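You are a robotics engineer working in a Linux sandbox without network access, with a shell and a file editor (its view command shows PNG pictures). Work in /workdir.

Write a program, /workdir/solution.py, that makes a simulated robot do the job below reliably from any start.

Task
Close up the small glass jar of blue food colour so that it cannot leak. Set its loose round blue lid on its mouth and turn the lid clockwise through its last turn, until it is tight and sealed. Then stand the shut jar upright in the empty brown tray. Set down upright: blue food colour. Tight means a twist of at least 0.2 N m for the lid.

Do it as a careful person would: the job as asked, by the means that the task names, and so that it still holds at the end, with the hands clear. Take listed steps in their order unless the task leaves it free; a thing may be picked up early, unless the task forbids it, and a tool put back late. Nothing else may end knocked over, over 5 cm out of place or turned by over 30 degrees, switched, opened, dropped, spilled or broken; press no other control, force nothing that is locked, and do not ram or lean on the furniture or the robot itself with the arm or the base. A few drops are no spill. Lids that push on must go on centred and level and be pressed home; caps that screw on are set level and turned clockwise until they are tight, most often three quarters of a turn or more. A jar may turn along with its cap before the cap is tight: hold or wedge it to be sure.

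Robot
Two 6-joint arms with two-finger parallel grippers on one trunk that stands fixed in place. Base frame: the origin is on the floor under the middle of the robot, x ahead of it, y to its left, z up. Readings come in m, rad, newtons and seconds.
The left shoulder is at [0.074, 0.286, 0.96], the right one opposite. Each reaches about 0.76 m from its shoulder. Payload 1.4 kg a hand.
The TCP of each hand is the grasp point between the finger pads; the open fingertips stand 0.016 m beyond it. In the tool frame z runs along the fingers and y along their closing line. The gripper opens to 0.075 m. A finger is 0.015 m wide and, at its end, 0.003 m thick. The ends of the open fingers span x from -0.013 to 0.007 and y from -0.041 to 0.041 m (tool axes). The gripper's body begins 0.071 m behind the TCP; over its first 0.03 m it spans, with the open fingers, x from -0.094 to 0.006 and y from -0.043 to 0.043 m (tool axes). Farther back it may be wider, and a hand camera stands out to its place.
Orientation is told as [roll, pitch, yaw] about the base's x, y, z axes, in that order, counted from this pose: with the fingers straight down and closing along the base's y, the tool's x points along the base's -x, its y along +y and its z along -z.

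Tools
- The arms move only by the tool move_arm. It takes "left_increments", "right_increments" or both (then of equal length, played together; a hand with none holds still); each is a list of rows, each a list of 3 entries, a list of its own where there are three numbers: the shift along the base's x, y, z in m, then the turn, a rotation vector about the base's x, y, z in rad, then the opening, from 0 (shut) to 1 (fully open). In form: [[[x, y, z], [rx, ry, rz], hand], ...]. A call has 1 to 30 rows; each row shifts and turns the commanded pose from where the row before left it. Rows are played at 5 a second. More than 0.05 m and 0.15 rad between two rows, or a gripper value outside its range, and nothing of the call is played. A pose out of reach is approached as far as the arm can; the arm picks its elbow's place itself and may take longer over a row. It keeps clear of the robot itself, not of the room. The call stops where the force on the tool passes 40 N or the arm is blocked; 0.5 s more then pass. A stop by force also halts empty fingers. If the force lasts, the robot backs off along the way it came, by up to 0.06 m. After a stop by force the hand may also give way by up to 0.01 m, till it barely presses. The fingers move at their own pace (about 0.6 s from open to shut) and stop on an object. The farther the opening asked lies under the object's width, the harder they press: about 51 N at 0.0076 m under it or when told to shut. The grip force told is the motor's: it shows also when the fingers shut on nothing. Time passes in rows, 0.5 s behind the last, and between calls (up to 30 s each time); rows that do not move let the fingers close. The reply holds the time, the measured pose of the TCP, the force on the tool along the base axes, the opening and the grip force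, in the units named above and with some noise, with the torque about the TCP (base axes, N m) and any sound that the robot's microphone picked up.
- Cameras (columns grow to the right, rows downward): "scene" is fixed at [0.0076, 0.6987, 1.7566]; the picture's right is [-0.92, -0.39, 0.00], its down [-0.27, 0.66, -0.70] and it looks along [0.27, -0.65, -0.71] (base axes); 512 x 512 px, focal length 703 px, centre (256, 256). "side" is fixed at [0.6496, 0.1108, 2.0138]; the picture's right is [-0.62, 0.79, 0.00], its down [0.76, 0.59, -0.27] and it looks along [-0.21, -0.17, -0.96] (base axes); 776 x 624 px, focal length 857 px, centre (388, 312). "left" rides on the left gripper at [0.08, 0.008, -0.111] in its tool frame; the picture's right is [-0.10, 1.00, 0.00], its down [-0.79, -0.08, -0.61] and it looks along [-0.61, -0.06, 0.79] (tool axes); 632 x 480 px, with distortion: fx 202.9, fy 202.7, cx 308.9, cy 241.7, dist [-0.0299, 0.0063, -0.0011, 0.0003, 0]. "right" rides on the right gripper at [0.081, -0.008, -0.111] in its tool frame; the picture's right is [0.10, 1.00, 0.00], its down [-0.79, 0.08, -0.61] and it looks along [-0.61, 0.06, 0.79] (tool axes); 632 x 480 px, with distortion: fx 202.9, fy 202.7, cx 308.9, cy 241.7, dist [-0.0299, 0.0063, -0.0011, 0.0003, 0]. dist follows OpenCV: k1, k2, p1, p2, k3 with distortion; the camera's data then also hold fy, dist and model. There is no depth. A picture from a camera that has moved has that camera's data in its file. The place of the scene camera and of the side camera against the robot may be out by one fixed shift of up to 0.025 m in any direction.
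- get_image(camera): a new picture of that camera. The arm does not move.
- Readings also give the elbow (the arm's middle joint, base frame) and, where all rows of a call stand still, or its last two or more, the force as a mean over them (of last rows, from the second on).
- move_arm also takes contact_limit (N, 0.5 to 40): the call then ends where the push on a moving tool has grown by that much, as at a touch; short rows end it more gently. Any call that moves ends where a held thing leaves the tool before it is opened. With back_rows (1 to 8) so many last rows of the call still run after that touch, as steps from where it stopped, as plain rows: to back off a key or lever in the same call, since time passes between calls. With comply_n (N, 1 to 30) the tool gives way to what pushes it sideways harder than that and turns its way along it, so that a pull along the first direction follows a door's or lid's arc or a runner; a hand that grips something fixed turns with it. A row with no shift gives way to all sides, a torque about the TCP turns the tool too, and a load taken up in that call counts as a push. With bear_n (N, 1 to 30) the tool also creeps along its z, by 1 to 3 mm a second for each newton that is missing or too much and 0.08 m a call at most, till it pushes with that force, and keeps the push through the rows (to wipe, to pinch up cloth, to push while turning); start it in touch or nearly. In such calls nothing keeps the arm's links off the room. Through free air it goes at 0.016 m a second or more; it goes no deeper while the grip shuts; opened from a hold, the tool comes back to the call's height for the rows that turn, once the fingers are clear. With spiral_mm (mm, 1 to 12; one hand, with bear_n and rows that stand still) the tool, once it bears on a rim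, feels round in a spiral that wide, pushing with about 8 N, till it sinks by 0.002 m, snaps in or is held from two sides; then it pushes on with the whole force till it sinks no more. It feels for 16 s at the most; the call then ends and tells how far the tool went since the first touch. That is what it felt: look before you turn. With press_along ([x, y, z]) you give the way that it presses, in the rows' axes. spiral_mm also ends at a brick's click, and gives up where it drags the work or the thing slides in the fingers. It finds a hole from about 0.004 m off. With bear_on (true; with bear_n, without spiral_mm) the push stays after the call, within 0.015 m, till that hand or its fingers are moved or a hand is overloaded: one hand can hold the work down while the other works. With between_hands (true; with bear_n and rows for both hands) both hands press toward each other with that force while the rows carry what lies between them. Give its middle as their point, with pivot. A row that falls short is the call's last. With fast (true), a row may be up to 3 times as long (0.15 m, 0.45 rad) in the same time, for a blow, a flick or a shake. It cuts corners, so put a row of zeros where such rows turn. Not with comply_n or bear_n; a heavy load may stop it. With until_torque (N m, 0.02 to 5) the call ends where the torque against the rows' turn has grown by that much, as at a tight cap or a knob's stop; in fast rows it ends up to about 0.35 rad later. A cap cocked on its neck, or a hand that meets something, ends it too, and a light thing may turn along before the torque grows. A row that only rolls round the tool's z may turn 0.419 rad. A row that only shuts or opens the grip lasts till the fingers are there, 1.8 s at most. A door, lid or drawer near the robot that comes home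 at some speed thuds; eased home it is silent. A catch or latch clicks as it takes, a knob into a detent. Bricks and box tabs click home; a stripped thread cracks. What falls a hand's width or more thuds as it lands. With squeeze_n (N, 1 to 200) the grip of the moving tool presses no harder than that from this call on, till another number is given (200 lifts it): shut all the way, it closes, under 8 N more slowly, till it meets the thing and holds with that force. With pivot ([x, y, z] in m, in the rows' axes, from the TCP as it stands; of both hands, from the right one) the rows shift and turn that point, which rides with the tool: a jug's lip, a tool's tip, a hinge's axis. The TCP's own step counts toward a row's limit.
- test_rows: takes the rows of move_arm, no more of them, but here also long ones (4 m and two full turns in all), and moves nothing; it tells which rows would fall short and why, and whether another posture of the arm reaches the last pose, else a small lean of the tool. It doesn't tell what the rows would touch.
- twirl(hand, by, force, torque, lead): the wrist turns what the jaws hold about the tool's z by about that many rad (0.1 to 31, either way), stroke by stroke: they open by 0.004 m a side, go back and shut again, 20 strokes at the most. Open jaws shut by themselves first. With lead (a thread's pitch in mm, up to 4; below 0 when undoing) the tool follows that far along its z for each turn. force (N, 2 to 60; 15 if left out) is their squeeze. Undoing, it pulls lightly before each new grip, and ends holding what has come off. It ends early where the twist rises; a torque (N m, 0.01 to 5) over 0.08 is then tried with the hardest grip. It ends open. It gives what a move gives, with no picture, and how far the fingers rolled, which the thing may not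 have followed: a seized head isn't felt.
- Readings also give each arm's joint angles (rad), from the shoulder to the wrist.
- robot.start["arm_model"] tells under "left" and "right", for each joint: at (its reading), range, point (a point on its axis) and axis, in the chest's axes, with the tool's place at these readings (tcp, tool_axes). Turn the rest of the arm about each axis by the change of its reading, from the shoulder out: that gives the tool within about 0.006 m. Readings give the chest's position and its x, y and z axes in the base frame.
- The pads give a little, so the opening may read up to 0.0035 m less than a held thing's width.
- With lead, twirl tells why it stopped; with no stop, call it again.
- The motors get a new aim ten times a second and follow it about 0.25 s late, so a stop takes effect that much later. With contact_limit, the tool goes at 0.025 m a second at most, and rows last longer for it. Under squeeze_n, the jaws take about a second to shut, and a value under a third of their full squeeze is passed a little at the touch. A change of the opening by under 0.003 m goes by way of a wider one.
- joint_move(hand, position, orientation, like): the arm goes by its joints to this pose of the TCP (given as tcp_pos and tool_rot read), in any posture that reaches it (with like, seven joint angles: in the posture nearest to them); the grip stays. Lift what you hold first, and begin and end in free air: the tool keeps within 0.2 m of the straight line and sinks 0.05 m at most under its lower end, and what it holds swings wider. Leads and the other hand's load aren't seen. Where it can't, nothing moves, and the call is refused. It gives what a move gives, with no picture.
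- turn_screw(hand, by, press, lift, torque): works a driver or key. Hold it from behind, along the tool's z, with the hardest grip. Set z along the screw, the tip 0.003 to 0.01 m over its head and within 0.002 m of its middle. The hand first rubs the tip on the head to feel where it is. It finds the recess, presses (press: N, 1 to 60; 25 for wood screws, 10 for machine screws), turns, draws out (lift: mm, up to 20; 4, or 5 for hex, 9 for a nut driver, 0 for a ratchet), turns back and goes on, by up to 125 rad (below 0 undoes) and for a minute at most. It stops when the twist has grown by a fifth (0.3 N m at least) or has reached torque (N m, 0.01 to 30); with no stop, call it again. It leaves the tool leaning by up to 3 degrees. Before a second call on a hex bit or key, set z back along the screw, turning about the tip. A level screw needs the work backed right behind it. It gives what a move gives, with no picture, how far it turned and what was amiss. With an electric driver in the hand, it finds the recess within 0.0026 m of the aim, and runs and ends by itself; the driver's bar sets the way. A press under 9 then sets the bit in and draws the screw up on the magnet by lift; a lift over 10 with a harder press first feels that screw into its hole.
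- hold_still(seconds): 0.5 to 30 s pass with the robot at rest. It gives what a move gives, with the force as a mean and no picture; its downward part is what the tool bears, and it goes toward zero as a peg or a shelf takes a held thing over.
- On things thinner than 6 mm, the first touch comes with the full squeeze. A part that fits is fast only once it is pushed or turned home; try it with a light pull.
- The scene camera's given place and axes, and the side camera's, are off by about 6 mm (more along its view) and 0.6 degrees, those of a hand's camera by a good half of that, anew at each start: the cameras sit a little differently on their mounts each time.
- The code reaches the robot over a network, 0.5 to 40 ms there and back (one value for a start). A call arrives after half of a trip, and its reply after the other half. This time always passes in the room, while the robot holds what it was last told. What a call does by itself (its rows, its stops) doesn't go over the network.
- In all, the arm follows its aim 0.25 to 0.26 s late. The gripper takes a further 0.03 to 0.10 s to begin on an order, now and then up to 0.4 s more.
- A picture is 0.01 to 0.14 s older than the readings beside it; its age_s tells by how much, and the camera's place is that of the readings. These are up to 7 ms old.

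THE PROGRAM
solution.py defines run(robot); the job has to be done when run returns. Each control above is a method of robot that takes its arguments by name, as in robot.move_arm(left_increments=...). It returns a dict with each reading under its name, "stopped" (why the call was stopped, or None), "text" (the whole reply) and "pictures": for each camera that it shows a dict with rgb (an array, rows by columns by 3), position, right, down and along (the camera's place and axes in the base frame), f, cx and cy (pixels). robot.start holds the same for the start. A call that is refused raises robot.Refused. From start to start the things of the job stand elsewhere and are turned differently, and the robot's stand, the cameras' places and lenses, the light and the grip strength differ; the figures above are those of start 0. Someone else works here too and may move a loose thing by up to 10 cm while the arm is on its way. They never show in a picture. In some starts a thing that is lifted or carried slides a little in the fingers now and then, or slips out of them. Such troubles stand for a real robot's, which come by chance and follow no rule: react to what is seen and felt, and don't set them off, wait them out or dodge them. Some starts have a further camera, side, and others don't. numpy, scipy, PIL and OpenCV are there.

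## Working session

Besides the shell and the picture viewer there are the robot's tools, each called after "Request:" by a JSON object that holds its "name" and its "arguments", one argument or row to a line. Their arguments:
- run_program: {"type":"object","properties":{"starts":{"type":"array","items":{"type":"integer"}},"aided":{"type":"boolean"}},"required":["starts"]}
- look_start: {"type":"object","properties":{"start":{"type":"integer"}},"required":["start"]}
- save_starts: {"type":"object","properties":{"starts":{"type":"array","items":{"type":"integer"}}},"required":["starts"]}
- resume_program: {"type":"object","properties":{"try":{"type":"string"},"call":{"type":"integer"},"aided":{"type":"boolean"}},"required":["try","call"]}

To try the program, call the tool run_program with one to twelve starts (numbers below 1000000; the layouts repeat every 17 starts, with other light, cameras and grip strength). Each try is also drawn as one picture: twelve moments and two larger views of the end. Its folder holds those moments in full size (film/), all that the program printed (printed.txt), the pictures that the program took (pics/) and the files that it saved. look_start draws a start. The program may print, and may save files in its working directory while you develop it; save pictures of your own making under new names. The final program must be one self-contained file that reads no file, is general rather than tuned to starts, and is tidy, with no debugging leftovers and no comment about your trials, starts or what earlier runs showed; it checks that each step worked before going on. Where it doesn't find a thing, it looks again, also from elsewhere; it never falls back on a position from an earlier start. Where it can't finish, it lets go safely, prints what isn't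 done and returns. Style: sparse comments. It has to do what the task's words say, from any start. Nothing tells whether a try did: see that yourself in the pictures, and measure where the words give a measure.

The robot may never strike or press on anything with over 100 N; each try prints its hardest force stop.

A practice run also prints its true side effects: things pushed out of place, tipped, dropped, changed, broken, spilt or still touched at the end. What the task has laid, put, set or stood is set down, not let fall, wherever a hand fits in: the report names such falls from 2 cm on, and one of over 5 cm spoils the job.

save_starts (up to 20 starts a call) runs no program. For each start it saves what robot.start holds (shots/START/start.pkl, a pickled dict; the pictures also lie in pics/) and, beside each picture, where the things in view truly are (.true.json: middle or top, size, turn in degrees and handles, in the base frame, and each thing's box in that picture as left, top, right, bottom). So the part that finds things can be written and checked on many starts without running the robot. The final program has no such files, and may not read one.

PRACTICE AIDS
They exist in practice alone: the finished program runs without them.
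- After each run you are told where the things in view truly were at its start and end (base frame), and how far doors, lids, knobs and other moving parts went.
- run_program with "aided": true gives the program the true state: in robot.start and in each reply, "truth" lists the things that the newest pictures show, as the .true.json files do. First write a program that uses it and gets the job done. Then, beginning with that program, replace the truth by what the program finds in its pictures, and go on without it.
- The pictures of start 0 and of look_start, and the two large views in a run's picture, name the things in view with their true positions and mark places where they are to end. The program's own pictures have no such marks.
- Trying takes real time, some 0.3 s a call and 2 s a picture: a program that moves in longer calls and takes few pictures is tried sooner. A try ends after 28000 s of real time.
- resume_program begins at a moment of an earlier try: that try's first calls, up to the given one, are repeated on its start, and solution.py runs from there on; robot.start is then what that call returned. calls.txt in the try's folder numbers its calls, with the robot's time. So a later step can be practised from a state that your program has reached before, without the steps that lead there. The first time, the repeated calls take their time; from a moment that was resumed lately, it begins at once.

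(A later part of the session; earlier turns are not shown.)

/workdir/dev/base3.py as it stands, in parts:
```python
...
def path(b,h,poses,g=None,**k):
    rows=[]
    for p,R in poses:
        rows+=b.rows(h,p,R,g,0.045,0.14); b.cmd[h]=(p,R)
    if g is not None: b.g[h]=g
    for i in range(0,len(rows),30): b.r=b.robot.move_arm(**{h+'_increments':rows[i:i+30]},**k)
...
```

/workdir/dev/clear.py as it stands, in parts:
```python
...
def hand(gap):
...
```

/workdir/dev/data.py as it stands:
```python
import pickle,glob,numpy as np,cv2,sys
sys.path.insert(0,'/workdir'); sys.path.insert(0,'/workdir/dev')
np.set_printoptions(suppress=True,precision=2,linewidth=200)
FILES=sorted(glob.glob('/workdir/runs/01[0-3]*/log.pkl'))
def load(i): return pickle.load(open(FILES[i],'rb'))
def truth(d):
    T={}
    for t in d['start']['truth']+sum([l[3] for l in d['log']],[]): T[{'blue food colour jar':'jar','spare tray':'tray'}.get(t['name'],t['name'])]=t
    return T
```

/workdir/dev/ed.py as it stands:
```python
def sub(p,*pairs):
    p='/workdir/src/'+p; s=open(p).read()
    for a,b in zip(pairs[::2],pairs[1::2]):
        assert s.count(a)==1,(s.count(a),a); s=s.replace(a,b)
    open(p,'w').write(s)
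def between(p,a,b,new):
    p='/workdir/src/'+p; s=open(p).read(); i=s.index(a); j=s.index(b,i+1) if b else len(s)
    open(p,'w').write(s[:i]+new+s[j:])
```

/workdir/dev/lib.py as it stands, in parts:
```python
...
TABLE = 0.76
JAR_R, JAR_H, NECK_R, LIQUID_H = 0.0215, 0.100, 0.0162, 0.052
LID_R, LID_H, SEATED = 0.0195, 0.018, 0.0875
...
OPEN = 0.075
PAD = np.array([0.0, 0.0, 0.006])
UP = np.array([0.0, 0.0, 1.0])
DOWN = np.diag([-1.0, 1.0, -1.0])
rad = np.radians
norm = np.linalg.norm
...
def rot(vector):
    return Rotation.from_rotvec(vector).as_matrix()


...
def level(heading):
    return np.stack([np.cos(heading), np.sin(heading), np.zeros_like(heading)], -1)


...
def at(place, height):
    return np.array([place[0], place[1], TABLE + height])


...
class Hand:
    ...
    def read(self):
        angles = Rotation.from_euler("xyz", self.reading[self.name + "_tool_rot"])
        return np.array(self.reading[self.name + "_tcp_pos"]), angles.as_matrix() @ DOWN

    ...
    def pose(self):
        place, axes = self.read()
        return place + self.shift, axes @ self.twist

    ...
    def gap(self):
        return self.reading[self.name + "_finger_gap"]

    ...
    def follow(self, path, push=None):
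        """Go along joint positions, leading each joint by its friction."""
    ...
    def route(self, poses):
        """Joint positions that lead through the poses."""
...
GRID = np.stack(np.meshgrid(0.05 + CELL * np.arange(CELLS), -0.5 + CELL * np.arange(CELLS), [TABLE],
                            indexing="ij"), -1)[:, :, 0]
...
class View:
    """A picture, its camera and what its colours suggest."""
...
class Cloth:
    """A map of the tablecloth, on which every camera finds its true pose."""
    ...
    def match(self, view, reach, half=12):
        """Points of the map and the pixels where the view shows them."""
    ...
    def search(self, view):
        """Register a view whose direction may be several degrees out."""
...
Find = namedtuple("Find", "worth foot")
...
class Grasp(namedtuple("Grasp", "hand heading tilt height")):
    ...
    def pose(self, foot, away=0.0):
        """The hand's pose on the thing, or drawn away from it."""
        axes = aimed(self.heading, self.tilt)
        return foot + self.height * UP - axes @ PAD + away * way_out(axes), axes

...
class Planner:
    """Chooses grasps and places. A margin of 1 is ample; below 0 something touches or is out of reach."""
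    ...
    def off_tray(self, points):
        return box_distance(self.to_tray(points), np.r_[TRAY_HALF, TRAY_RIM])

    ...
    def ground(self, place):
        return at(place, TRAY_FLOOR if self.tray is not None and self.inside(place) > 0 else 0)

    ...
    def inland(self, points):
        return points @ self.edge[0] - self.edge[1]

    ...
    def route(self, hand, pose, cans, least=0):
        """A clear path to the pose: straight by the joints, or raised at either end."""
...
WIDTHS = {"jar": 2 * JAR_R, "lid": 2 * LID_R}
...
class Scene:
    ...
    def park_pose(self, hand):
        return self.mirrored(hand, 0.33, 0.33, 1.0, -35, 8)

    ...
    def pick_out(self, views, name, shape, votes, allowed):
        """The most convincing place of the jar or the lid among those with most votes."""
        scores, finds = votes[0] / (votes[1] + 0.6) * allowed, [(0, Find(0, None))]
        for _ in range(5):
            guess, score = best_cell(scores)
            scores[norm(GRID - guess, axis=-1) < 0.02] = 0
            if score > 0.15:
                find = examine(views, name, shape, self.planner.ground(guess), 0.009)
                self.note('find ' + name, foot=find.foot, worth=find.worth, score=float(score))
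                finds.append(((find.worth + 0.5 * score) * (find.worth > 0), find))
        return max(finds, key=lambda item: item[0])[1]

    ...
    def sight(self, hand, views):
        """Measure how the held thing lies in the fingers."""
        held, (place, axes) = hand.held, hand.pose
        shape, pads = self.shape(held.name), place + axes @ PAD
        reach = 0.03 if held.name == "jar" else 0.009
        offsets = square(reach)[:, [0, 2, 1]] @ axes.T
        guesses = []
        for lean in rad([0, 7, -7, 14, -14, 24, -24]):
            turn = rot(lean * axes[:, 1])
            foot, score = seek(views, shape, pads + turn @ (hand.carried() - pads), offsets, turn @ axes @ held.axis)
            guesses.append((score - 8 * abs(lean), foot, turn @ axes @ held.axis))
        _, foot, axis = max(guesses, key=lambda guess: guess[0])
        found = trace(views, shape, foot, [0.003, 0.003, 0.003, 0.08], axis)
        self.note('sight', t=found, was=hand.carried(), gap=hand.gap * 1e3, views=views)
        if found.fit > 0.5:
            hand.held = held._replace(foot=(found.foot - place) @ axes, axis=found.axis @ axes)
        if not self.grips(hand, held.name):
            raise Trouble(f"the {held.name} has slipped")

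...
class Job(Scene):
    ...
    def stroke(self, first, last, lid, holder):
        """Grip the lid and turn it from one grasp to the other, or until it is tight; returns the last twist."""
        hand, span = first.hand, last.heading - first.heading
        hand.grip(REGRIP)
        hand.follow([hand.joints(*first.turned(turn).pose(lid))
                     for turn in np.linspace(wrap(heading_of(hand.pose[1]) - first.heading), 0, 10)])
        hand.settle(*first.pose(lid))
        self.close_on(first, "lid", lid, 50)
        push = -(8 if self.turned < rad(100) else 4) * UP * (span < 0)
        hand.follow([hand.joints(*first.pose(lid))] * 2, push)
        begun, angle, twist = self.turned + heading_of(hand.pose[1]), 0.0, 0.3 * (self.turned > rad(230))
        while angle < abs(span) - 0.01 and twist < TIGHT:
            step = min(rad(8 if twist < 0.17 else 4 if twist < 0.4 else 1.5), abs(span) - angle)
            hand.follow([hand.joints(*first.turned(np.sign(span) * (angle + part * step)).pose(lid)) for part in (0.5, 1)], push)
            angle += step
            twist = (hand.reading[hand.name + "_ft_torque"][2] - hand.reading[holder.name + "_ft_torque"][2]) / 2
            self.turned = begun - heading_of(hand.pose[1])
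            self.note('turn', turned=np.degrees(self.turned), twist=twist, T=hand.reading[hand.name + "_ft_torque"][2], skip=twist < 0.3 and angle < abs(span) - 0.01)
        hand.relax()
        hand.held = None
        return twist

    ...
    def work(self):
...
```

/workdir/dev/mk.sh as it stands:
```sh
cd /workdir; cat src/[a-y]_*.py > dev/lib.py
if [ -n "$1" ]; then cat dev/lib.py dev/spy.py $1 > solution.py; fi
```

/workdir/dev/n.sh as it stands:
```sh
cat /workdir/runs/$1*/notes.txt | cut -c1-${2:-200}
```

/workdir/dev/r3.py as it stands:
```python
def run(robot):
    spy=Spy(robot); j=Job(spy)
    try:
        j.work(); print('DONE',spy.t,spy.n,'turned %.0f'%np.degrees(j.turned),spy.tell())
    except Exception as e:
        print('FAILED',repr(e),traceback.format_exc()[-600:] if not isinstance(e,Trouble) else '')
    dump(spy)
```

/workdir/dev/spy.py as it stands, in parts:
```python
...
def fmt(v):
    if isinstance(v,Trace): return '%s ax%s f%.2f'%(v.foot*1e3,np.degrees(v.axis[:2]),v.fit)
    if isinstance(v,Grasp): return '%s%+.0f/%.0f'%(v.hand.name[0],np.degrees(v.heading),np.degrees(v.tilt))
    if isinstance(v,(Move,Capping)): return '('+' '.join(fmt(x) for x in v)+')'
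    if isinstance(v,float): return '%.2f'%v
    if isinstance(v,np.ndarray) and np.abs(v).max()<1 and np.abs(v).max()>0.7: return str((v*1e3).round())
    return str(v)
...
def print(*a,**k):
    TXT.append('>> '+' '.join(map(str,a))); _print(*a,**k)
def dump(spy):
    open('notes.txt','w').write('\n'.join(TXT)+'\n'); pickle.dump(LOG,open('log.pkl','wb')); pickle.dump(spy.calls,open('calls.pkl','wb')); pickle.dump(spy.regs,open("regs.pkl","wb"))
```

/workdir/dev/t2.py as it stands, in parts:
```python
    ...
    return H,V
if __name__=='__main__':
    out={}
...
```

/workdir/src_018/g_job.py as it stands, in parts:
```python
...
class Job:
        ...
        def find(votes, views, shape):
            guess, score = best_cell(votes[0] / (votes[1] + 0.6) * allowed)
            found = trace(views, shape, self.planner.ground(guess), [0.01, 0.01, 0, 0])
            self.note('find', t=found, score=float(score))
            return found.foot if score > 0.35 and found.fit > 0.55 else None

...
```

Request:
{"name": "run_program", "arguments": {
  "starts": [0,1,2,3],
  "aided": true
}}

```text
start 0: the program ran to its end; ended at 46 s after 29 calls; force stops 0; side effects: none; picture: runs/019_start0/film.png
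truly, at the start (base frame, m): blue food colour jar middle [0.51, -0.165, 0.81], turned -102.0 degrees; rack tray top [0.273, 0.127, 0.763], turned -153.0 degrees; spare tray middle [0.273, 0.127, 0.768], turned -153.0 degrees; lid middle [0.587, -0.177, 0.769], turned -45.0 degrees; leaf jelly middle [0.429, 0.379, 0.773]; hair tie middle [0.634, 0.076, 0.762]; leaf jelly middle [0.394, 0.395, 0.773]; leaf jelly middle [0.465, 0.373, 0.773]; tall cup middle [0.598, 0.258, 0.783], turned 156.0 degrees; leaf jelly middle [0.498, 0.357, 0.773]; dessert fork middle [0.263, 0.43, 0.767], turned -43.0 degrees; leaf jelly middle [0.532, 0.349, 0.773]
truly, at the end (base frame, m): blue food colour jar middle [0.51, -0.165, 0.81], turned -102.0 degrees; rack tray top [0.273, 0.127, 0.763], turned -153.0 degrees; lid middle [0.587, -0.177, 0.769], turned -45.0 degrees; leaf jelly middle [0.394, 0.395, 0.773]; leaf jelly middle [0.429, 0.379, 0.773]; dessert fork middle [0.263, 0.43, 0.767], turned -43.0 degrees; leaf jelly middle [0.41, 0.443, 0.773]; fork tray middle [0.262, 0.446, 0.768], turned -44.0 degrees; leaf jelly middle [0.465, 0.373, 0.773]; leaf jelly middle [0.44, 0.421, 0.773]; hair tie crimp middle [0.684, 0.022, 0.762], turned -45.0 degrees; dessert fork middle [0.262, 0.463, 0.767], turned 137.0 degrees; hair tie crimp middle [0.618, 0.06, 0.762], turned -45.0 degrees; leaf jelly middle [0.474, 0.416, 0.773]; leaf jelly middle [0.498, 0.357, 0.773]; hair tie middle [0.7, 0.038, 0.762]
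FAILED TypeError("can't multiply sequence by non-int of type 'numpy.bool'") ile "solution.py", line 1615, in advance
    self.fetch_lid()
    ~~~~~~~~~~~~~~^^
  File "solution.py", line 1476, in fetch_lid
    self.take(seating.take, "lid", 40)
    ~~~~~~~~~^^^^^^^^^^^^^^^^^^^^^^^^^
  File "solution.py", line 1347, in take
    self.check(hand)
    ~~~~~~~~~~^^^^^^
  File "solution.py", line 1292, in check
    for name in ["jar"] + ["lid"] * (self.lid is not None and self.lid[2] < self.jar[2] + LIQUID_H):
                          ~~~~~~~~^~~~~~~~~~~~~~~~~~~~~~~~~~~~~~~~~~~~~~~~~~~~~~~~~~~~~~~~~~~~~~~~~
TypeError: can't multiply sequence by non-int of type 'numpy.bool'

start 1: the program ran to its end; ended at 46 s after 29 calls; force stops 0; side effects: none; picture: runs/019_start1/film.png
truly, at the start (base frame, m): blue food colour jar middle [0.465, 0.071, 0.81], turned -33.0 degrees; rack tray top [0.336, 0.244, 0.763], turned -136.0 degrees; spare tray middle [0.336, 0.244, 0.768], turned -136.0 degrees; lid middle [0.622, -0.071, 0.769], turned -45.0 degrees; hair tie crimp middle [0.653, 0.165, 0.762], turned -45.0 degrees; leaf jelly middle [0.465, 0.485, 0.773]; leaf jelly middle [0.43, 0.501, 0.773]; hair tie middle [0.67, 0.182, 0.762]; leaf jelly middle [0.5, 0.478, 0.773]; tall cup middle [0.634, 0.364, 0.783], turned 156.0 degrees; dessert fork middle [0.298, 0.536, 0.767], turned -43.0 degrees; leaf jelly middle [0.533, 0.463, 0.773]
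truly, at the end (base frame, m): blue food colour jar middle [0.465, 0.071, 0.81], turned -33.0 degrees; rack tray top [0.336, 0.244, 0.763], turned -136.0 degrees; lid middle [0.622, -0.071, 0.769], turned -45.0 degrees; spare tray middle [0.336, 0.244, 0.768], turned -136.0 degrees; hair tie crimp middle [0.719, 0.128, 0.762], turned -45.0 degrees; leaf jelly middle [0.43, 0.501, 0.773]; hair tie crimp middle [0.653, 0.165, 0.762], turned -45.0 degrees; leaf jelly middle [0.465, 0.485, 0.773]; dessert fork middle [0.298, 0.536, 0.767], turned -43.0 degrees; hair tie middle [0.735, 0.144, 0.762]; hair tie middle [0.67, 0.182, 0.762]; leaf jelly middle [0.5, 0.478, 0.773]; fork tray middle [0.298, 0.552, 0.768], turned -44.0 degrees; leaf jelly middle [0.533, 0.463, 0.773]; leaf jelly middle [0.475, 0.527, 0.773]; leaf jelly middle [0.445, 0.549, 0.773]
FAILED TypeError("can't multiply sequence by non-int of type 'numpy.bool'") ile "solution.py", line 1615, in advance
    self.fetch_lid()
    ~~~~~~~~~~~~~~^^
  File "solution.py", line 1476, in fetch_lid
    self.take(seating.take, "lid", 40)
    ~~~~~~~~~^^^^^^^^^^^^^^^^^^^^^^^^^
  File "solution.py", line 1347, in take
    self.check(hand)
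    ~~~~~~~~~~^^^^^^
  File "solution.py", line 1292, in check
    for name in ["jar"] + ["lid"] * (self.lid is not None and self.lid[2] < self.jar[2] + LIQUID_H):
                          ~~~~~~~~^~~~~~~~~~~~~~~~~~~~~~~~~~~~~~~~~~~~~~~~~~~~~~~~~~~~~~~~~~~~~~~~~
TypeError: can't multiply sequence by non-int of type 'numpy.bool'

start 2: the program ran to its end; ended at 48 s after 29 calls; force stops 0; side effects: none; picture: runs/019_start2/film.png
truly, at the start (base frame, m): blue food colour jar middle [0.588, -0.049, 0.81], turned -137.0 degrees; rack tray top [0.42, 0.143, 0.763], turned -64.0 degrees; spare tray middle [0.42, 0.143, 0.768], turned -64.0 degrees; lid middle [0.658, -0.106, 0.769], turned -45.0 degrees; leaf jelly middle [0.465, 0.465, 0.773]; leaf jelly middle [0.5, 0.45, 0.773]; dessert fork middle [0.334, 0.501, 0.767], turned -43.0 degrees; hair tie crimp middle [0.689, 0.13, 0.762], turned -45.0 degrees; leaf jelly middle [0.536, 0.443, 0.773]; fork tray middle [0.333, 0.517, 0.768], turned -44.0 degrees; leaf jelly middle [0.569, 0.428, 0.773]
truly, at the end (base frame, m): blue food colour jar middle [0.588, -0.049, 0.81], turned -137.0 degrees; rack tray top [0.42, 0.143, 0.763], turned -64.0 degrees; lid middle [0.658, -0.106, 0.769], turned -45.0 degrees; hair tie crimp middle [0.689, 0.13, 0.762], turned -45.0 degrees; dessert fork middle [0.334, 0.501, 0.767], turned -43.0 degrees; hair tie crimp middle [0.755, 0.093, 0.762], turned -45.0 degrees; spare tray middle [0.42, 0.143, 0.768], turned -64.0 degrees; hair tie middle [0.705, 0.146, 0.762]; leaf jelly middle [0.465, 0.465, 0.773]; fork tray middle [0.333, 0.517, 0.768], turned -44.0 degrees; leaf jelly middle [0.5, 0.45, 0.773]; hair tie middle [0.771, 0.109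, 0.762]; dessert fork middle [0.333, 0.534, 0.767], turned 137.0 degrees; leaf jelly middle [0.536, 0.443, 0.773]; leaf jelly middle [0.481, 0.513, 0.773]; leaf jelly middle [0.51, 0.491, 0.773]
FAILED TypeError("can't multiply sequence by non-int of type 'numpy.bool'") etch_lid
    return self.shift_thing(move, name)
           ~~~~~~~~~~~~~~~~^^^^^^^^^^^^
  File "solution.py", line 1410, in shift_thing
    self.take(move.take, name, 30)
    ~~~~~~~~~^^^^^^^^^^^^^^^^^^^^^
  File "solution.py", line 1347, in take
    self.check(hand)
    ~~~~~~~~~~^^^^^^
  File "solution.py", line 1292, in check
    for name in ["jar"] + ["lid"] * (self.lid is not None and self.lid[2] < self.jar[2] + LIQUID_H):
                          ~~~~~~~~^~~~~~~~~~~~~~~~~~~~~~~~~~~~~~~~~~~~~~~~~~~~~~~~~~~~~~~~~~~~~~~~~
TypeError: can't multiply sequence by non-int of type 'numpy.bool'

start 3: the program ran to its end; ended at 45 s after 29 calls; force stops 0; side effects: none; picture: runs/019_start3/film.png
truly, at the start (base frame, m): blue food colour jar middle [0.579, -0.084, 0.81], turned 128.0 degrees; rack tray top [0.39, 0.112, 0.763], turned 51.0 degrees; spare tray middle [0.39, 0.112, 0.768], turned 51.0 degrees; lid middle [0.552, -0.141, 0.769], turned -45.0 degrees; hair tie crimp middle [0.583, 0.095, 0.762], turned -45.0 degrees; hair tie middle [0.599, 0.111, 0.762]; tall cup middle [0.563, 0.293, 0.783], turned 156.0 degrees; leaf jelly middle [0.394, 0.414, 0.773]; leaf jelly middle [0.463, 0.393, 0.773]; leaf jelly middle [0.43, 0.408, 0.773]; leaf jelly middle [0.359, 0.43, 0.773]; leaf jelly middle [0.497, 0.384, 0.773]; hair tie crimp middle [0.648, 0.057, 0.762], turned -45.0 degrees; cup lid middle [0.582, 0.352, 0.785], turned 156.0 degrees; leaf jelly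 middle [0.404, 0.456, 0.773]; hair tie middle [0.665, 0.073, 0.762]
truly, at the end (base frame, m): blue food colour jar middle [0.579, -0.084, 0.81], turned 128.0 degrees; rack tray top [0.39, 0.112, 0.763], turned 51.0 degrees; lid middle [0.552, -0.141, 0.769], turned -45.0 degrees; leaf jelly middle [0.359, 0.43, 0.773]; leaf jelly middle [0.394, 0.414, 0.773]; leaf jelly middle [0.43, 0.408, 0.773]; leaf jelly middle [0.404, 0.456, 0.773]; leaf jelly middle [0.463, 0.393, 0.773]; leaf jelly middle [0.375, 0.478, 0.773]; leaf jelly middle [0.439, 0.451, 0.773]; dessert fork middle [0.228, 0.465, 0.767], turned -43.0 degrees; leaf jelly middle [0.497, 0.384, 0.773]; leaf jelly middle [0.475, 0.433, 0.773]; hair tie crimp middle [0.648, 0.057, 0.762], turned -45.0 degrees; fork tray middle [0.227, 0.482, 0.768], turned -44.0 degrees; hair tie crimp middle [0.583, 0.095, 0.762], turned -45.0 degrees
FAILED TypeError("can't multiply sequence by non-int of type 'numpy.bool'") ile "solution.py", line 1615, in advance
    self.fetch_lid()
    ~~~~~~~~~~~~~~^^
  File "solution.py", line 1476, in fetch_lid
    self.take(seating.take, "lid", 40)
    ~~~~~~~~~^^^^^^^^^^^^^^^^^^^^^^^^^
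  File "solution.py", line 1347, in take
    self.check(hand)
    ~~~~~~~~~~^^^^^^
  File "solution.py", line 1292, in check
    for name in ["jar"] + ["lid"] * (self.lid is not None and self.lid[2] < self.jar[2] + LIQUID_H):
                          ~~~~~~~~^~~~~~~~~~~~~~~~~~~~~~~~~~~~~~~~~~~~~~~~~~~~~~~~~~~~~~~~~~~~~~~~~
TypeError: can't multiply sequence by non-int of type 'numpy.bool'
```

```bash
cd /workdir; cat > dev/e.py <<'E'
from ed import *
sub('g_scene.py','''        for name in ["jar"] + ["lid"] * (self.lid is not None and self.lid[2] < self.jar[2] + LIQUID_H):
''','''        lid_apart = self.lid is not None and self.lid[2] < self.jar[2] + LIQUID_H
        for name in ("jar", "lid") if lid_apart else ("jar",):
''')
E
python3 dev/e.py; sh dev/mk.sh dev/r3.py; cd dev; cat > bare.py <<'E'
from data import *
import re
from lib import *
import inspect
print(open('t3.py').read()[:1500])
E
python3 bare.py; cat survey_run.py | head -40
```

```text
from data import *
from lib import *
import time
for i in map(int,sys.argv[2:] or range(len(FILES))):
    H,C,T=pickle.load(open(f'/tmp/c{sys.argv[1]}_{i}.pkl','rb')); t=time.time()
    V=C.views; n,dd=find_edge(V)
    allowed=(GRID@n>dd)&(norm(GRID[...,:2]-H['right'].arm.base[:2],axis=-1)<0.85)
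    j,sj,fj=find_jar(V,allowed); l,sl,fl=find_lid(V,allowed,j); m,st,a=find_tray(V,allowed)
    e=lambda p,k:((p-T[k]['centre'])[:2]*1e3).round(1)
    print('%2d %.1fs'%(i,time.time()-t),'edge %.1f %.1f'%(np.degrees(np.arctan2(n[1],n[0])),(np.array(T['lid']['centre'])@n-dd)*1e3),'jar',e(j,'jar'),'%.2f %.2f'%(sj,fj),'lid',e(l,'lid'),'%.2f %.2f'%(sl,fl),'tray',e(m,'tray'),'%.2f %.0f'%(st,(np.degrees(a)-T['tray']['yaw']+90)%180-90))

import pickle
def run(robot):
    np.set_printoptions(suppress=True,precision=2,linewidth=200)
    H={n:Hand(robot,n) for n in('left','right')}; log=[]
    def pic(c):
        r=robot.get_image(camera=c); log.append((c,r['pictures'][c],dict(H[c].reading) if c in H else None,r.get('truth')))
    def go(n,p,az,t):
        h=H[n]; p=np.array(p); R=aimed(rad(az),rad(t)); h.swing(p,R)

    go('left',[0.33,0.33,1.0],-35,8); go('right',[0.33,-0.33,1.0],35,8)
    for c in robot.start['pictures']: pic(c)
    go('left',[0.43,0.13,1.0],-30,18); pic('left')
    go('left',[0.53,0.02,0.97],-50,32); pic('left')
    go('left',[0.33,0.33,1.0],-35,8)
    go('right',[0.43,-0.17,1.0],25,18); pic('right')
    go('right',[0.52,-0.03,0.97],45,30); pic('right')
    pickle.dump({'start':robot.start,'log':log},open('log.pkl','wb'))
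```

Request:
{"name": "run_program", "arguments": {
  "starts": [0],
  "aided": true
}}

```text
start 0: the program ran to its end; ended at 307 s after 295 calls; force stops 0; side effects: none; picture: runs/020_start0/film.png
truly, at the start (base frame, m): blue food colour jar middle [0.51, -0.165, 0.81], turned -102.0 degrees; rack tray top [0.273, 0.127, 0.763], turned -153.0 degrees; spare tray middle [0.273, 0.127, 0.768], turned -153.0 degrees; lid middle [0.587, -0.177, 0.769], turned -45.0 degrees; leaf jelly middle [0.429, 0.379, 0.773]; hair tie middle [0.634, 0.076, 0.762]; leaf jelly middle [0.394, 0.395, 0.773]; leaf jelly middle [0.465, 0.373, 0.773]; tall cup middle [0.598, 0.258, 0.783], turned 156.0 degrees; leaf jelly middle [0.498, 0.357, 0.773]; dessert fork middle [0.263, 0.43, 0.767], turned -43.0 degrees; leaf jelly middle [0.532, 0.349, 0.773]
truly, at the end (base frame, m): blue food colour jar middle [0.276, 0.137, 0.813], turned -47.0 degrees; rack tray top [0.273, 0.127, 0.763], turned -153.0 degrees; lid middle [0.276, 0.137, 0.857], turned 152.0 degrees; leaf jelly middle [0.394, 0.395, 0.773]; leaf jelly middle [0.429, 0.379, 0.773]; dessert fork middle [0.263, 0.43, 0.767], turned -43.0 degrees; fork tray middle [0.262, 0.446, 0.768], turned -44.0 degrees; leaf jelly middle [0.41, 0.443, 0.773]; leaf jelly middle [0.465, 0.373, 0.773]; leaf jelly middle [0.44, 0.421, 0.773]; dessert fork middle [0.262, 0.463, 0.767], turned 137.0 degrees; leaf jelly middle [0.474, 0.416, 0.773]; leaf jelly middle [0.498, 0.357, 0.773]; blossom jelly middle [0.432, 0.488, 0.771]; leaf jelly middle [0.511, 0.398, 0.773]; blossom jelly middle [0.472, 0.469, 0.771]
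DONE 306.9 295 turned 271 J [276 137 813] y-47 t0 L [276 137 857] y152 t0
```

```bash
cd /workdir; sh dev/n.sh 020_start0 165 | sed 's/ax\[/[/; s/  */ /g'
```

```text
28 #22 tray middle=[274. 126. 760.] | J [ 510 -165 810] y-102 t0 L [ 587 -177 769] y-45 t0
28 #22 find jar foot=[ 511. -166. 760.] worth=0.39 score=0.68 | J [ 510 -165 810] y-102 t0 L [ 587 -177 769] y-45 t0
28 #22 find jar foot=[ 511. -167. 760.] worth=0.37 score=0.25 | J [ 510 -165 810] y-102 t0 L [ 587 -177 769] y-45 t0
28 #22 find jar foot=[ 511. -167. 760.] worth=0.37 score=0.21 | J [ 510 -165 810] y-102 t0 L [ 587 -177 769] y-45 t0
28 #22 find jar foot=[ 511. -166. 760.] worth=0.39 score=0.19 | J [ 510 -165 810] y-102 t0 L [ 587 -177 769] y-45 t0
28 #22 find jar foot=[ 511. -167. 760.] worth=0.36 score=0.18 | J [ 510 -165 810] y-102 t0 L [ 587 -177 769] y-45 t0
28 #22 lid_on t=[ 510.9 -164.9 840.2] [1.5 0.9] f0.66 like=0.01 | J [ 510 -165 810] y-102 t0 L [ 587 -177 769] y-45 t0
28 #22 find lid foot=[ 588. -178. 760.] worth=0.48 score=0.76 | J [ 510 -165 810] y-102 t0 L [ 587 -177 769] y-45 t0
28 #22 find lid foot=[ 588. -178. 760.] worth=0.45 score=0.29 | J [ 510 -165 810] y-102 t0 L [ 587 -177 769] y-45 t0
28 #22 find lid foot=[ 588. -179. 760.] worth=0.46 score=0.28 | J [ 510 -165 810] y-102 t0 L [ 587 -177 769] y-45 t0
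28 #22 find lid foot=[ 587. -179. 760.] worth=0.45 score=0.27 | J [ 510 -165 810] y-102 t0 L [ 587 -177 769] y-45 t0
28 #22 find lid foot=[ 588. -178. 760.] worth=0.47 score=0.27 | J [ 510 -165 810] y-102 t0 L [ 587 -177 769] y-45 t0
28 #22 seating m=(0.76 r-35/16 r+16/16 [ 511. -166. 860.] 0.12) | J [ 510 -165 810] y-102 t0 L [ 587 -177 769] y-45 t0
45 #29 confirm jar foot=[ 511. -166. 760.] worth=0.25 n=3 | J [ 510 -165 810] y-102 t0 L [ 587 -177 769] y-45 t0
45 #29 confirm lid foot=[ 588. -179. 760.] worth=0.36 n=3 | J [ 510 -165 810] y-102 t0 L [ 587 -177 769] y-45 t0
48 #33 confirm jar foot=[ 511. -167. 760.] worth=0.24 n=1 | J [ 510 -165 810] y-102 t0 L [ 587 -177 769] y-45 t0
48 #33 confirm lid foot=[ 588. -179. 760.] worth=0.47 n=1 | J [ 510 -165 810] y-102 t0 L [ 587 -177 769] y-45 t0
56 #40 took lid gap=38.00 foot=[ 589. -178. 760.] | J [ 510 -165 810] y-102 t0 L [ 587 -175 769] y-45 t0
60 #47 confirm jar foot=[ 511. -167. 760.] worth=0.34 n=3 | J [ 510 -165 810] y-102 t0 L [ 500 -171 920] y7 t1
60 #47 sight t=[ 500.6 -173.8 910.1] [ 1.1 -0.4] f0.95 was=[ 501. -174. 908.] gap=38.00 | J [ 510 -165 810] y-102 t0 L [ 500 -171 920] y7 t1
70 #56 confirm jar foot=[ 511. -166. 760.] worth=0.40 n=2 | J [ 510 -165 810] y-102 t0 L [ 511 -164 875] y7 t1
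70 #56 sight t=[ 511.8 -166.3 865.3] [ 0.4 -1.1] f0.97 was=[ 512. -166. 865.] gap=38.00 | J [ 510 -165 810] y-102 t0 L [ 511 -164 875] y7 t1
71 #57 probe depth=[-1. -0.8 2.9] | J [ 510 -165 810] y-102 t0 L [ 509 -165 873] y7 t1
72 #58 probe depth=[-2.5 -1.1 -0.9] | J [ 510 -165 810] y-102 t0 L [ 508 -165 869] y7 t1
73 #59 probe depth=[-1.2 -0.7 -1.3] | J [ 510 -165 810] y-102 t0 L [ 509 -165 869] y7 t1
74 #60 probe depth=[-1.2 -0.7 -1.5] | J [ 510 -165 810] y-102 t0 L [ 509 -165 869] y7 t1
74 #61 probe depth=[-0.9 -0.2 -1.8] | J [ 510 -164 810] y-102 t0 L [ 510 -165 869] y7 t1
75 #62 probe depth=[ -2.2 -0.4 -10.7] | J [ 509 -165 810] y-102 t1 L [ 508 -165 860] y7 t2
82 #70 lid_on t=[ 511.4 -166.6 848.1] [-1.5 0.7] f0.96 like=1.00 | J [ 510 -165 810] y-102 t0 L [ 510 -165 857] y7 t0
88 #74 capping c=(0.19 r+65/84 l-56/52) | J [ 510 -165 810] y-102 t0 L [ 510 -165 857] y7 t0
88 #74 shift jar m=(0.70 r+17/48 r+25/48 [ 451. -116. 760.] 0.01) | J [ 510 -165 810] y-102 t0 L [ 510 -165 857] y7 t0
94 #81 confirm jar foot=[ 511. -166. 760.] worth=0.39 n=3 | J [ 510 -165 810] y-102 t0 L [ 510 -165 857] y7 t0
98 #86 confirm jar foot=[ 511. -166. 760.] worth=0.36 n=1 | J [ 510 -165 810] y-102 t0 L [ 510 -165 857] y7 t0
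105 #91 took jar gap=42.50 foot=[ 511. -166. 760.] | J [ 510 -165 810] y-102 t0 L [ 510 -165 857] y7 t0
108 #95 sight t=[ 508.8 -166.5 766.4] [6.2 1. ] f0.66 was=[ 509. -167. 768.] gap=42.50 | J [ 508 -165 819] y-102 t1 L [ 509 -165 867] y7 t1
112 #99 sight t=[ 452.4 -118.2 771.3] [1.5 0.6] f0.70 was=[ 453. -119. 771.] gap=42.50 | J [ 448 -119 824] y-94 t4 L [ 445 -119 871] y15 t4
119 #107 down foot=[ 457. -115. 758.] goal=[ 451. -116. 760.] ok=True | J [ 451 -114 811] y-93 t5 L [ 448 -115 858] y16 t5
125 #115 confirm jar foot=[ 456. -114. 760.] worth=0.31 n=3 | J [ 455 -113 810] y-93 t0 L [ 455 -113 857] y16 t0
129 #117 capping c=(0.82 r+73/84 l-66/44) | J [ 455 -113 810] y-93 t0 L [ 455 -113 857] y16 t0
134 #124 confirm jar foot=[ 456. -114. 760.] worth=0.31 n=3 | J [ 455 -113 810] y-93 t0 L [ 455 -113 857] y16 t0
149 #138 took jar gap=41.30 foot=[ 456. -114. 760.] | J [ 459 -114 810] y-95 t0 L [ 459 -115 858] y14 t0
154 #142 lid_on t=[ 459.1 -114.5 850. ] [1.5 1.1] f1.00 like=1.00 | J [ 459 -114 810] y-94 t0 L [ 459 -115 858] y14 t0
155 #144 sweep a=l-34/44 b=l-98/44 | J [ 459 -114 810] y-94 t0 L [ 459 -115 858] y14 t0
163 #150 took lid gap=38.00 foot=[ 460. -114. 847.] | J [ 459 -114 810] y-94 t0 L [ 459 -115 858] y15 t0
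172 #159 turn turned=63.84 twist=0.12 T=0.14 | J [ 459 -115 810] y-95 t1 L [ 459 -115 857] y-50 t1
180 #165 took lid gap=38.20 foot=[ 460. -113. 848.] | J [ 459 -114 810] y-94 t1 L [ 459 -115 857] y-50 t1
188 #174 turn turned=127.21 twist=0.11 T=0.12 | J [ 459 -115 810] y-95 t1 L [ 460 -115 856] y-113 t1
196 #180 took lid gap=38.00 foot=[ 459. -114. 847.] | J [ 459 -115 810] y-95 t1 L [ 460 -115 856] y-113 t1
204 #189 turn turned=190.83 twist=0.08 T=0.09 | J [ 459 -115 810] y-94 t1 L [ 459 -115 856] y-177 t1
212 #196 took lid gap=38.00 foot=[ 460. -114. 847.] | J [ 459 -115 810] y-94 t1 L [ 459 -115 856] y-177 t1
220 #205 turn turned=254.03 twist=0.22 T=0.29 | J [ 459 -115 810] y-95 t1 L [ 459 -115 855] y120 t1
227 #211 took lid gap=37.70 foot=[ 459. -115. 847.] | J [ 459 -115 810] y-95 t1 L [ 459 -116 855] y120 t1
230 #214 turn turned=260.45 twist=0.35 T=0.41 | J [ 459 -115 810] y-95 t1 L [ 460 -116 855] y114 t1
231 #215 turn turned=264.34 twist=0.37 T=0.43 | J [ 459 -115 810] y-95 t1 L [ 460 -116 855] y110 t1
232 #216 turn turned=268.24 twist=0.39 T=0.44 | J [ 459 -115 810] y-95 t1 L [ 460 -116 855] y106 t1
233 #217 turn turned=270.74 twist=0.70 T=0.71 | J [ 460 -114 810] y-95 t2 L [ 461 -115 855] y103 t2
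255 #234 shift jar m=(0.90 r+25/48 r+75/48 [274. 126. 763.] 0.03) | J [ 459 -114 810] y-95 t0 L [ 459 -114 854] y104 t0
259 #241 confirm jar foot=[ 460. -115. 760.] worth=0.22 n=3 | J [ 459 -114 810] y-95 t0 L [ 459 -114 854] y104 t0
264 #246 confirm jar foot=[ 460. -115. 760.] worth=0.30 n=1 | J [ 459 -114 810] y-95 t0 L [ 459 -114 854] y104 t0
270 #251 took jar gap=42.50 foot=[ 460. -116. 760.] | J [ 459 -113 810] y-95 t0 L [ 459 -113 855] y104 t0
274 #255 sight t=[ 457.8 -116.1 793.7] [-0.7 -0.5] f0.86 was=[ 458. -116. 792.] gap=42.50 | J [ 457 -114 843] y-95 t0 L [ 457 -114 887] y104 t0
277 #258 sight t=[403.6 -39.2 792.4] [-1.1 -1.3] f0.80 was=[403. -40. 792.] gap=42.50 | J [401 -38 842] y-79 t0 L [401 -38 887] y120 t0
279 #261 sight t=[393.5 -25.7 790.6] [-0.1 -0.7] f0.69 was=[392. -29. 794.] gap=42.50 | J [389 -28 843] y-77 t0 L [389 -28 887] y122 t0
279 #263 tray middle=[274. 126. 760.] | J [389 -28 843] y-77 t0 L [389 -28 887] y122 t0
283 #266 sight t=[324. 56. 792.5] [0.7 0.6] f0.71 was=[325. 58. 791.] gap=42.50 | J [323 56 843] y-59 t1 L [323 57 888] y140 t1
286 #269 sight t=[272.8 125.3 790.9] [0.2 1.3] f0.82 was=[273. 126. 793.] gap=42.50 | J [272 126 841] y-47 t0 L [272 127 885] y152 t0
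286 #271 tray middle=[274. 128. 760.] | J [272 127 841] y-47 t0 L [272 127 885] y152 t0
294 #279 down foot=[279. 134. 763.] goal=[274. 126. 763.] ok=True | J [276 135 813] y-47 t2 L [275 134 858] y152 t2
300 #287 confirm jar foot=[279. 135. 763.] worth=0.15 n=3 | J [276 137 813] y-47 t0 L [276 137 857] y152 t0
307 #295 tray middle=[274. 126. 760.] | J [276 137 813] y-47 t0 L [276 137 857] y152 t0
307 #295 find jar foot=[278. 136. 763.] worth=0.30 score=0.76 | J [276 137 813] y-47 t0 L [276 137 857] y152 t0
307 #295 find jar foot=[278. 135. 763.] worth=0.31 score=0.49 | J [276 137 813] y-47 t0 L [276 137 857] y152 t0
307 #295 find jar foot=[290. 104. 763.] worth=-0.16 score=0.40 | J [276 137 813] y-47 t0 L [276 137 857] y152 t0
307 #295 find jar foot=[278. 137. 763.] worth=0.23 score=0.40 | J [276 137 813] y-47 t0 L [276 137 857] y152 t0
307 #295 find jar foot=[268. 134. 763.] worth=-0.11 score=0.32 | J [276 137 813] y-47 t0 L [276 137 857] y152 t0
>> DONE 306.9 295 turned 271 J [276 137 813] y-47 t0 L [276 137 857] y152 t0
```

```bash
cd /workdir; cat > dev/e.py <<'E'
from ed import *
sub('g_scene.py','score - 8 * abs(lean)','score - 16 * abs(lean)','[0.003, 0.003, 0.003, 0.08], axis)','[0.003, 0.003, 0.003, 0.025 * len(views) ** 2], axis)',
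'''self.note('find ' + name, foot=find.foot, worth=find.worth, score=float(score))''','''self.note('find ' + name, foot=find.foot, worth=find.worth, score=float(score), skip=any(f.foot is not None and norm(f.foot - find.foot) < 0.004 for _, f in finds))''')
E
python3 dev/e.py; sh dev/mk.sh dev/r3.py; cat > dev/s.py <<'E'
import sys,glob,re,os,numpy as np
def nums(s): return np.array([float(x) for x in re.findall(r'-?\d+\.?\d*',s)])
for p in sys.argv[1:]:
  for r in sorted(glob.glob(f'/workdir/runs/{p}*'),key=lambda r:(r.split('_')[0],int(r.split('start')[-1]))):
    if not os.path.exists(r+'/notes.txt'): print(r,'no notes'); continue
    L=open(r+'/notes.txt').read().split('\n'); out=[]; w={'jar':[],'lid':[]}; e=[]; fits=[]; tilt=0; probes=0; prev=None; jumps=[]
    for l in L:
        m=re.match(r'\d+ #(\d+) (\w+)',l)
        if not m:
            if l.strip(): out.append('\n   '+l[:150]+'\n  ')
            continue
        a,b=l.split('|'); tag=m.group(2); n=m.group(1)
        J=re.search(r'J \[(.*?)\] y\S+ t(\d+)',b); D=re.search(r'L \[(.*?)\] y\S+ t(\d+)',b)
        if J: tilt=max(tilt,int(J.group(2)))
        if tag=='confirm':
            k=a.split()[3]; w[k].append(float(re.search(r'worth=(\S+)',a).group(1)))
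            T=J if k=='jar' else D
            if T: e.append(np.linalg.norm(nums(re.search(r'foot=\[(.*?)\]',a).group(1))[:2]-nums(T.group(1))[:2]))
        if tag=='sight':
            fits.append(float(re.search(r' f(\d\S+)',a).group(1))); d=nums(re.search(r't=\[(.*?)\]',a).group(1))-nums(re.search(r'was=\[(.*?)\]',a).group(1))
            if np.linalg.norm(d)>5.5: out.append('SLIDE#%s%s'%(n,d.round()))
        if tag=='probe':
            if prev!='probe': out.append('P')
        if tag in('seating','capping','shift','aside'): out.append(re.sub(r'\s+',' ',a.split(' ',2)[2]).replace('m=','').replace('c=','').replace('. ',' ').strip())
        if tag=='turn': last=a
        if prev=='turn' and tag not in('turn','took'): out.append('['+' '.join(last.split()[3:5])+']')
        prev=tag
    print(os.path.basename(r),'worth',{k:min(v) for k,v in w.items() if v},'err %.1f'%max(e or [0]),'sight %.2f'%min(fits or [0]),'tilt',tilt,'\n  ',' '.join(out).rstrip())
E
python3 dev/s.py 020
cat > dev/mock.py <<'E'
from data import *
from lib import *
import lib,time,traceback,re,os
START=load(0)['start']
class Mock:
    class Refused(Exception): pass
    def __init__(s,jar,lid):
        s.start=dict(START); s.r={k:v for k,v in START.items()}; s.n=0; s.jar,s.lid=jar.copy(),lid.copy(); s.held={}; s.turn=0; s.on=False
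        s.pose={h:(np.array(s.r[h+'_tcp_pos']),Rotation.from_euler('xyz',s.r[h+'_tool_rot']).as_matrix()@DOWN) for h in('left','right')}
    def reply(s): s.n+=1; return {**s.r,'stopped':None,'text':''}
    def hold_still(s,seconds): return s.reply()
    def test_rows(s,**k): return {}
    def move_arm(s,squeeze_n=None,**k):
        (key,rows),=k.items(); h=key.split('_')[0]; p,R=s.pose[h]; assert len(rows)<=30
        for d,w,o in rows:
            assert norm(d)<=.05 and norm(w)<=.15 and 0<=o<=1
            p,R=p+d,rot(w)@R
            if s.held.get(h,[0])[0]=='lid' and s.on: s.turn-=w[2]
        s.pose[h]=p,R; gap=o*OPEN
        if h in s.held:
            name,off=s.held[h]; foot=p+R@off
            if len(s.held)==1:
                floor=TABLE+(SEATED if name=='lid' and norm((foot-s.jar)[:2])<.003 else 0)
                if foot[2]<floor: p=p+(floor-foot[2])*UP; foot[2]=floor
                if name=='jar' and s.on: s.lid=foot+SEATED*UP
                setattr(s,name,foot)
            if gap>WIDTHS[name]:
                del s.held[h]
                if name=='lid' and norm((s.lid-s.jar)[:2])<.003: s.on=True; s.lid=s.jar+SEATED*UP
        elif gap<0.03:
            c=p+R@PAD
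            for name,hh in(('lid',LID_H),('jar',.075)):
                f=getattr(s,name)
                if norm((c-f)[:2])<.01 and 0<c[2]-f[2]<hh: s.held[h]=name,(f-p)@R; break
        if h in s.held: gap=WIDTHS[s.held[h][0]]-.001
        s.r[h+'_tcp_pos']=p; s.r[h+'_tool_rot']=Rotation.from_matrix(R@DOWN).as_euler('xyz'); s.r[h+'_finger_gap']=gap
        s.r['left_ft_torque']=s.r['right_ft_torque']=[0,0,0]
        s.r[h+'_ft_torque']=[0,0,2*(0.1 if s.turn<rad(270) else .9)*(s.held.get(h,[0])[0]=='lid')]
        return s.reply()
class J(Job):
    def survey(s):
        for h in s.hands: h.PLAY=np.zeros(6); h.STIFFNESS=np.full(6,1e9); h.follow(h.route([s.park_pose(h)]))
        s.planner=Planner(s.hands,s.edge,s.bare.copy()); return []
    def look(s,h,register=True): return None
    def overview(s): return []
    def identify(s,V):
        s.planner.tray=s.tray; s.jar=s.planner.ground(s.robot.jar); s.lid=None if s.robot.on or any(h.held for h in s.hands) else s.robot.lid.copy(); return True
    def confirm(s,V,name): setattr(s,name,s.planner.ground(getattr(s.robot,name))); return True
    def check_tray(s,V): pass
    def sight(s,h,V): pass
    def lid_on_jar(s,V): return Find(.5,s.robot.lid)
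    def note(s,tag,**k):
        if tag.split()[0] in('shift','seating','capping','aside'): s.log.append(tag+' '+' '.join(fmt(v) for v in k.values()))
def fmt(v):
    if isinstance(v,Grasp): return '%s%+.0f/%.0f'%(v.hand.name[0],np.degrees(v.heading),np.degrees(v.tilt))
    if isinstance(v,(Move,Capping)): return '('+' '.join(fmt(x) for x in v)+')'
    if isinstance(v,np.ndarray): return str((v[:2]*1e3).round().astype(int))
    return '%.2f'%v if v is not None else '-'
N=level(rad(45.)); A=np.cross(N,UP)
def layouts():
    if os.path.exists('/tmp/layouts.pkl'): return pickle.load(open('/tmp/layouts.pkl','rb'))
    out={}
    for i,f in enumerate(FILES):
        s=int(re.search(r'start(\d+)',f).group(1))%17
        if s in out: continue
        d=load(i); T=truth(d); V=[View(p) for c,p in d['start']['pictures'].items() if c in('side','scene')]+[View(l[1]) for l in d['log'] if l[0] in('side','scene')]
        V=V[len(V)//2:]; C=Cloth(V)
        out[s]=(at(T['jar']['centre'],0),at(T['lid']['centre'],0),(at(T['tray']['centre'],0),rad(T['tray']['yaw'])),np.array(T['lid']['centre'])@N-.112,C.bare)
    pickle.dump(out,open('/tmp/layouts.pkl','wb')); return out
def trial(jar,lid,tray,u,bare,vacate=()):
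    m=Mock(jar,lid); j=J(m); j.edge=N,u; j.bare=bare.copy(); j.tray=tray; j.log=[]; t=time.time()
    for p in vacate: j.bare[norm(GRID-p,axis=-1)<.055]=1
    lib.print=lambda x:j.log.append('!'+x[18:])
    try: j.work(); res='ok'
    except Trouble as e: res='FAIL %s'%e
    except Exception: res='CRASH '+traceback.format_exc()[-500:]
    return res,'%.0fs'%(time.time()-t),j.log
if __name__=='__main__':
    L=layouts()
    if sys.argv[1]=='base':
        for s in sorted(L): r=trial(*L[s]); print(s,*r[:2],' '.join(r[2]),flush=True)
    else:
        for seed in range(int(sys.argv[1]),int(sys.argv[2])):
            g=np.random.default_rng(seed); s=seed%17; jar,lid,tray,u,bare=L[s]; P=Planner([],(N,u),bare)
            for _ in range(200):
                k=g.integers(3); d=level(g.uniform(0,6.3))*g.uniform(.04,.1)
                a,b,c=jar+d*(k==0),lid+d*(k==1),(tray[0]+d*(k==2),tray[1]+(k==2)*g.uniform(-.4,.4)); P.tray=c
                if min(P.inland(a),P.inland(b))>.025 and norm(a-b)>.05 and min(P.off_tray(a),P.off_tray(b))>.03 and P.inland(c[0])>.08: break
            r=trial(a,b,c,u,bare,(jar,lid)); print(seed,s,'JLT'[k],fmt(a),fmt(b),fmt(c[0]),*r[:2],' '.join(r[2]),flush=True)
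E
cd dev; OMP_NUM_THREADS=1 timeout 500 python3 mock.py base 2>&1 | cut -c1-330
```

```text
020_start0 worth {'jar': 0.15, 'lid': 0.36} err 3.6 sight 0.66 tilt 5 
   seating (0.76 r-35/16 r+16/16 [ 511 -166 860.] 0.12) P capping (0.19 r+65/84 l-56/52) shift jar (0.70 r+17/48 r+25/48 [ 451 -116 760.] 0.01) capping (0.82 r+73/84 l-66/44) shift jar (0.90 r+25/48 r+75/48 [274 126 763.] 0.03) [turned=270.74 twist=0.70] 
   >> DONE 306.9 295 turned 271 J [276 137 813] y-47 t0 L [276 137 857] y152 t0
0 ok 2s seating (0.67 r+13/16 r+17/16 [ 510 -165] 0.12) capping (0.20 r+65/84 l-56/52) shift jar (0.73 r+17/48 r+25/48 [ 452 -113] 0.01) capping (0.85 r+73/84 l-66/36) shift jar (0.90 r+25/48 r+75/48 [273 127] 0.03)
1 ok 2s seating (0.94 r+22/36 r+42/36 [465  71] 0.12) capping (0.00 - -) shift jar (0.83 r+42/48 r+43/48 [428  39] 0.01) capping (0.85 r+91/84 l-45/28) shift jar (0.90 r+43/48 r+63/48 [336 244] 0.03)
2 ok 3s seating (0.21 r+54/42 r+25/42 [588 -49] 0.12) shift jar (0.73 r+25/48 r+32/48 [506 -25] 0.01) seating (0.94 r+18/36 r+32/36 [506 -25] 0.12) capping (0.82 r+80/84 l-56/36) shift jar (0.90 r+32/48 r+51/48 [420 143] 0.03)
3 ok 2s seating (0.94 r+54/36 r+23/36 [579 -84] 0.12) capping (0.00 - -) shift jar (0.77 r+23/48 r+25/48 [ 453 -113] 0.01) capping (0.86 r+73/84 l-66/36) shift jar (0.90 r+25/48 r+51/48 [390 112] 0.03)
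4 ok 2s seating (0.22 r-15/24 r+15/24 [ 552 -165] 0.12) shift jar (0.74 r+15/48 r+25/48 [ 452 -113] 0.01) seating (1.00 r+9/30 r+25/30 [ 452 -113] 0.12) capping (0.85 r+73/84 l-66/36) shift jar (0.90 r+25/48 r+58/48 [320 110] 0.03)
5 ok 2s seating (0.56 r+18/42 r+39/42 [562 106] 0.12) capping (0.00 - -) shift jar (0.73 r+39/48 r+29/48 [516 -49] 0.01) capping (0.73 r+77/84 l-57/44) shift jar (0.90 r+29/48 r+60/48 [345 191] 0.03)
6 ok 2s seating (0.94 r+12/36 r+25/36 [532 -77] 0.12) capping (0.00 - -) shift jar (0.79 r+25/48 r+27/48 [488 -78] 0.01) capping (0.82 r+75/84 l-61/36) shift jar (0.90 r+27/48 r+64/48 [288 164] 0.03)
7 ok 2s seating (0.94 r+18/36 r+21/36 [631 -83] 0.12) capping (0.00 - -) shift jar (0.72 r+21/48 r+25/48 [ 453 -113] 0.01) capping (0.86 r+73/84 l-66/36) shift jar (0.90 r+25/48 r+61/48 [301 135] 0.03)
8 ok 1s seating (0.94 r+20/36 r+32/36 [566  13] 0.12) capping (0.00 - -) shift jar (0.85 r+32/48 r+30/48 [470 -60] 0.01) capping (0.86 r+78/84 l-61/36) shift jar (0.90 r+30/48 r+56/48 [368 149] 0.03)
9 ok 2s seating (1.00 r+18/30 r+35/30 [448 -31] 0.12) capping (0.00 - -) shift jar (0.85 r+35/48 r+32/48 [418 -77] 0.01) capping (0.85 r+80/84 l-57/28) shift jar (0.84 r+56/56 r+144/56 [219 204] 0.03)
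10 ok 1s seating (0.94 r+18/36 r+28/36 [521 -53] 0.12) capping (0.71 r+76/84 l-57/44) shift jar (0.90 r+28/48 r+57/48 [383 204] 0.03)
11 ok 2s seating (0.94 r+12/36 r+26/36 [553 -57] 0.12) capping (0.00 - -) shift jar (0.80 r+26/48 r+27/48 [488 -78] 0.01) capping (0.82 r+75/84 l-61/36) shift jar (0.90 r+27/48 r+63/48 [296 173] 0.03)
12 ok 2s seating (0.76 r+1/16 r+8/16 [ 514 -233] 0.12) capping (0.00 - -) shift jar (0.68 r+8/48 r+25/48 [ 445 -120] 0.01) capping (0.84 r+73/84 l-67/36) shift jar (0.90 r+25/48 r+57/48 [358 158] 0.03)
13 ok 2s seating (1.00 r+18/30 r+39/30 [509  64] 0.12) capping (0.00 - -) shift jar (0.58 r+39/48 r+19/48 [ 488 -148] 0.01) capping (0.58 r+67/84 l-66/60) shift jar (0.90 r+19/48 r+131/48 [228 177] 0.03)
14 ok 2s seating (0.00 - - - -) shift jar (0.36 r+12/62 r+21/62 [ 516 -120] 0.03) seating (0.94 r+12/36 r+21/36 [ 516 -120] 0.12) capping (0.53 r+69/84 l-63/60) shift jar (0.90 r+21/48 r+43/48 [448  62] 0.03)
15 ok 2s seating (0.00 - - - -) shift jar (0.74 l-22/62 l+12/62 [506 -25] 0.01) seating (0.94 r+46/36 r+32/36 [506 -25] 0.12) capping (0.82 r+80/84 l-56/36) shift jar (0.90 r+32/48 r+50/48 [431 147] 0.03)
16 ok 2s seating (1.00 r+9/30 r+17/30 [ 464 -175] 0.12) capping (0.13 r+65/79 l-70/60) shift jar (0.77 r+17/48 r+25/48 [ 445 -120] 0.01) capping (0.84 r+73/84 l-67/36) shift jar (0.90 r+25/48 r+64/48 [289 168] 0.03)
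```

```bash
cd /workdir/dev; (OMP_NUM_THREADS=1 nohup python3 mock.py 0 340 > /tmp/mock.txt 2>&1 &) ; sleep 1; echo started
```

```text
started
```

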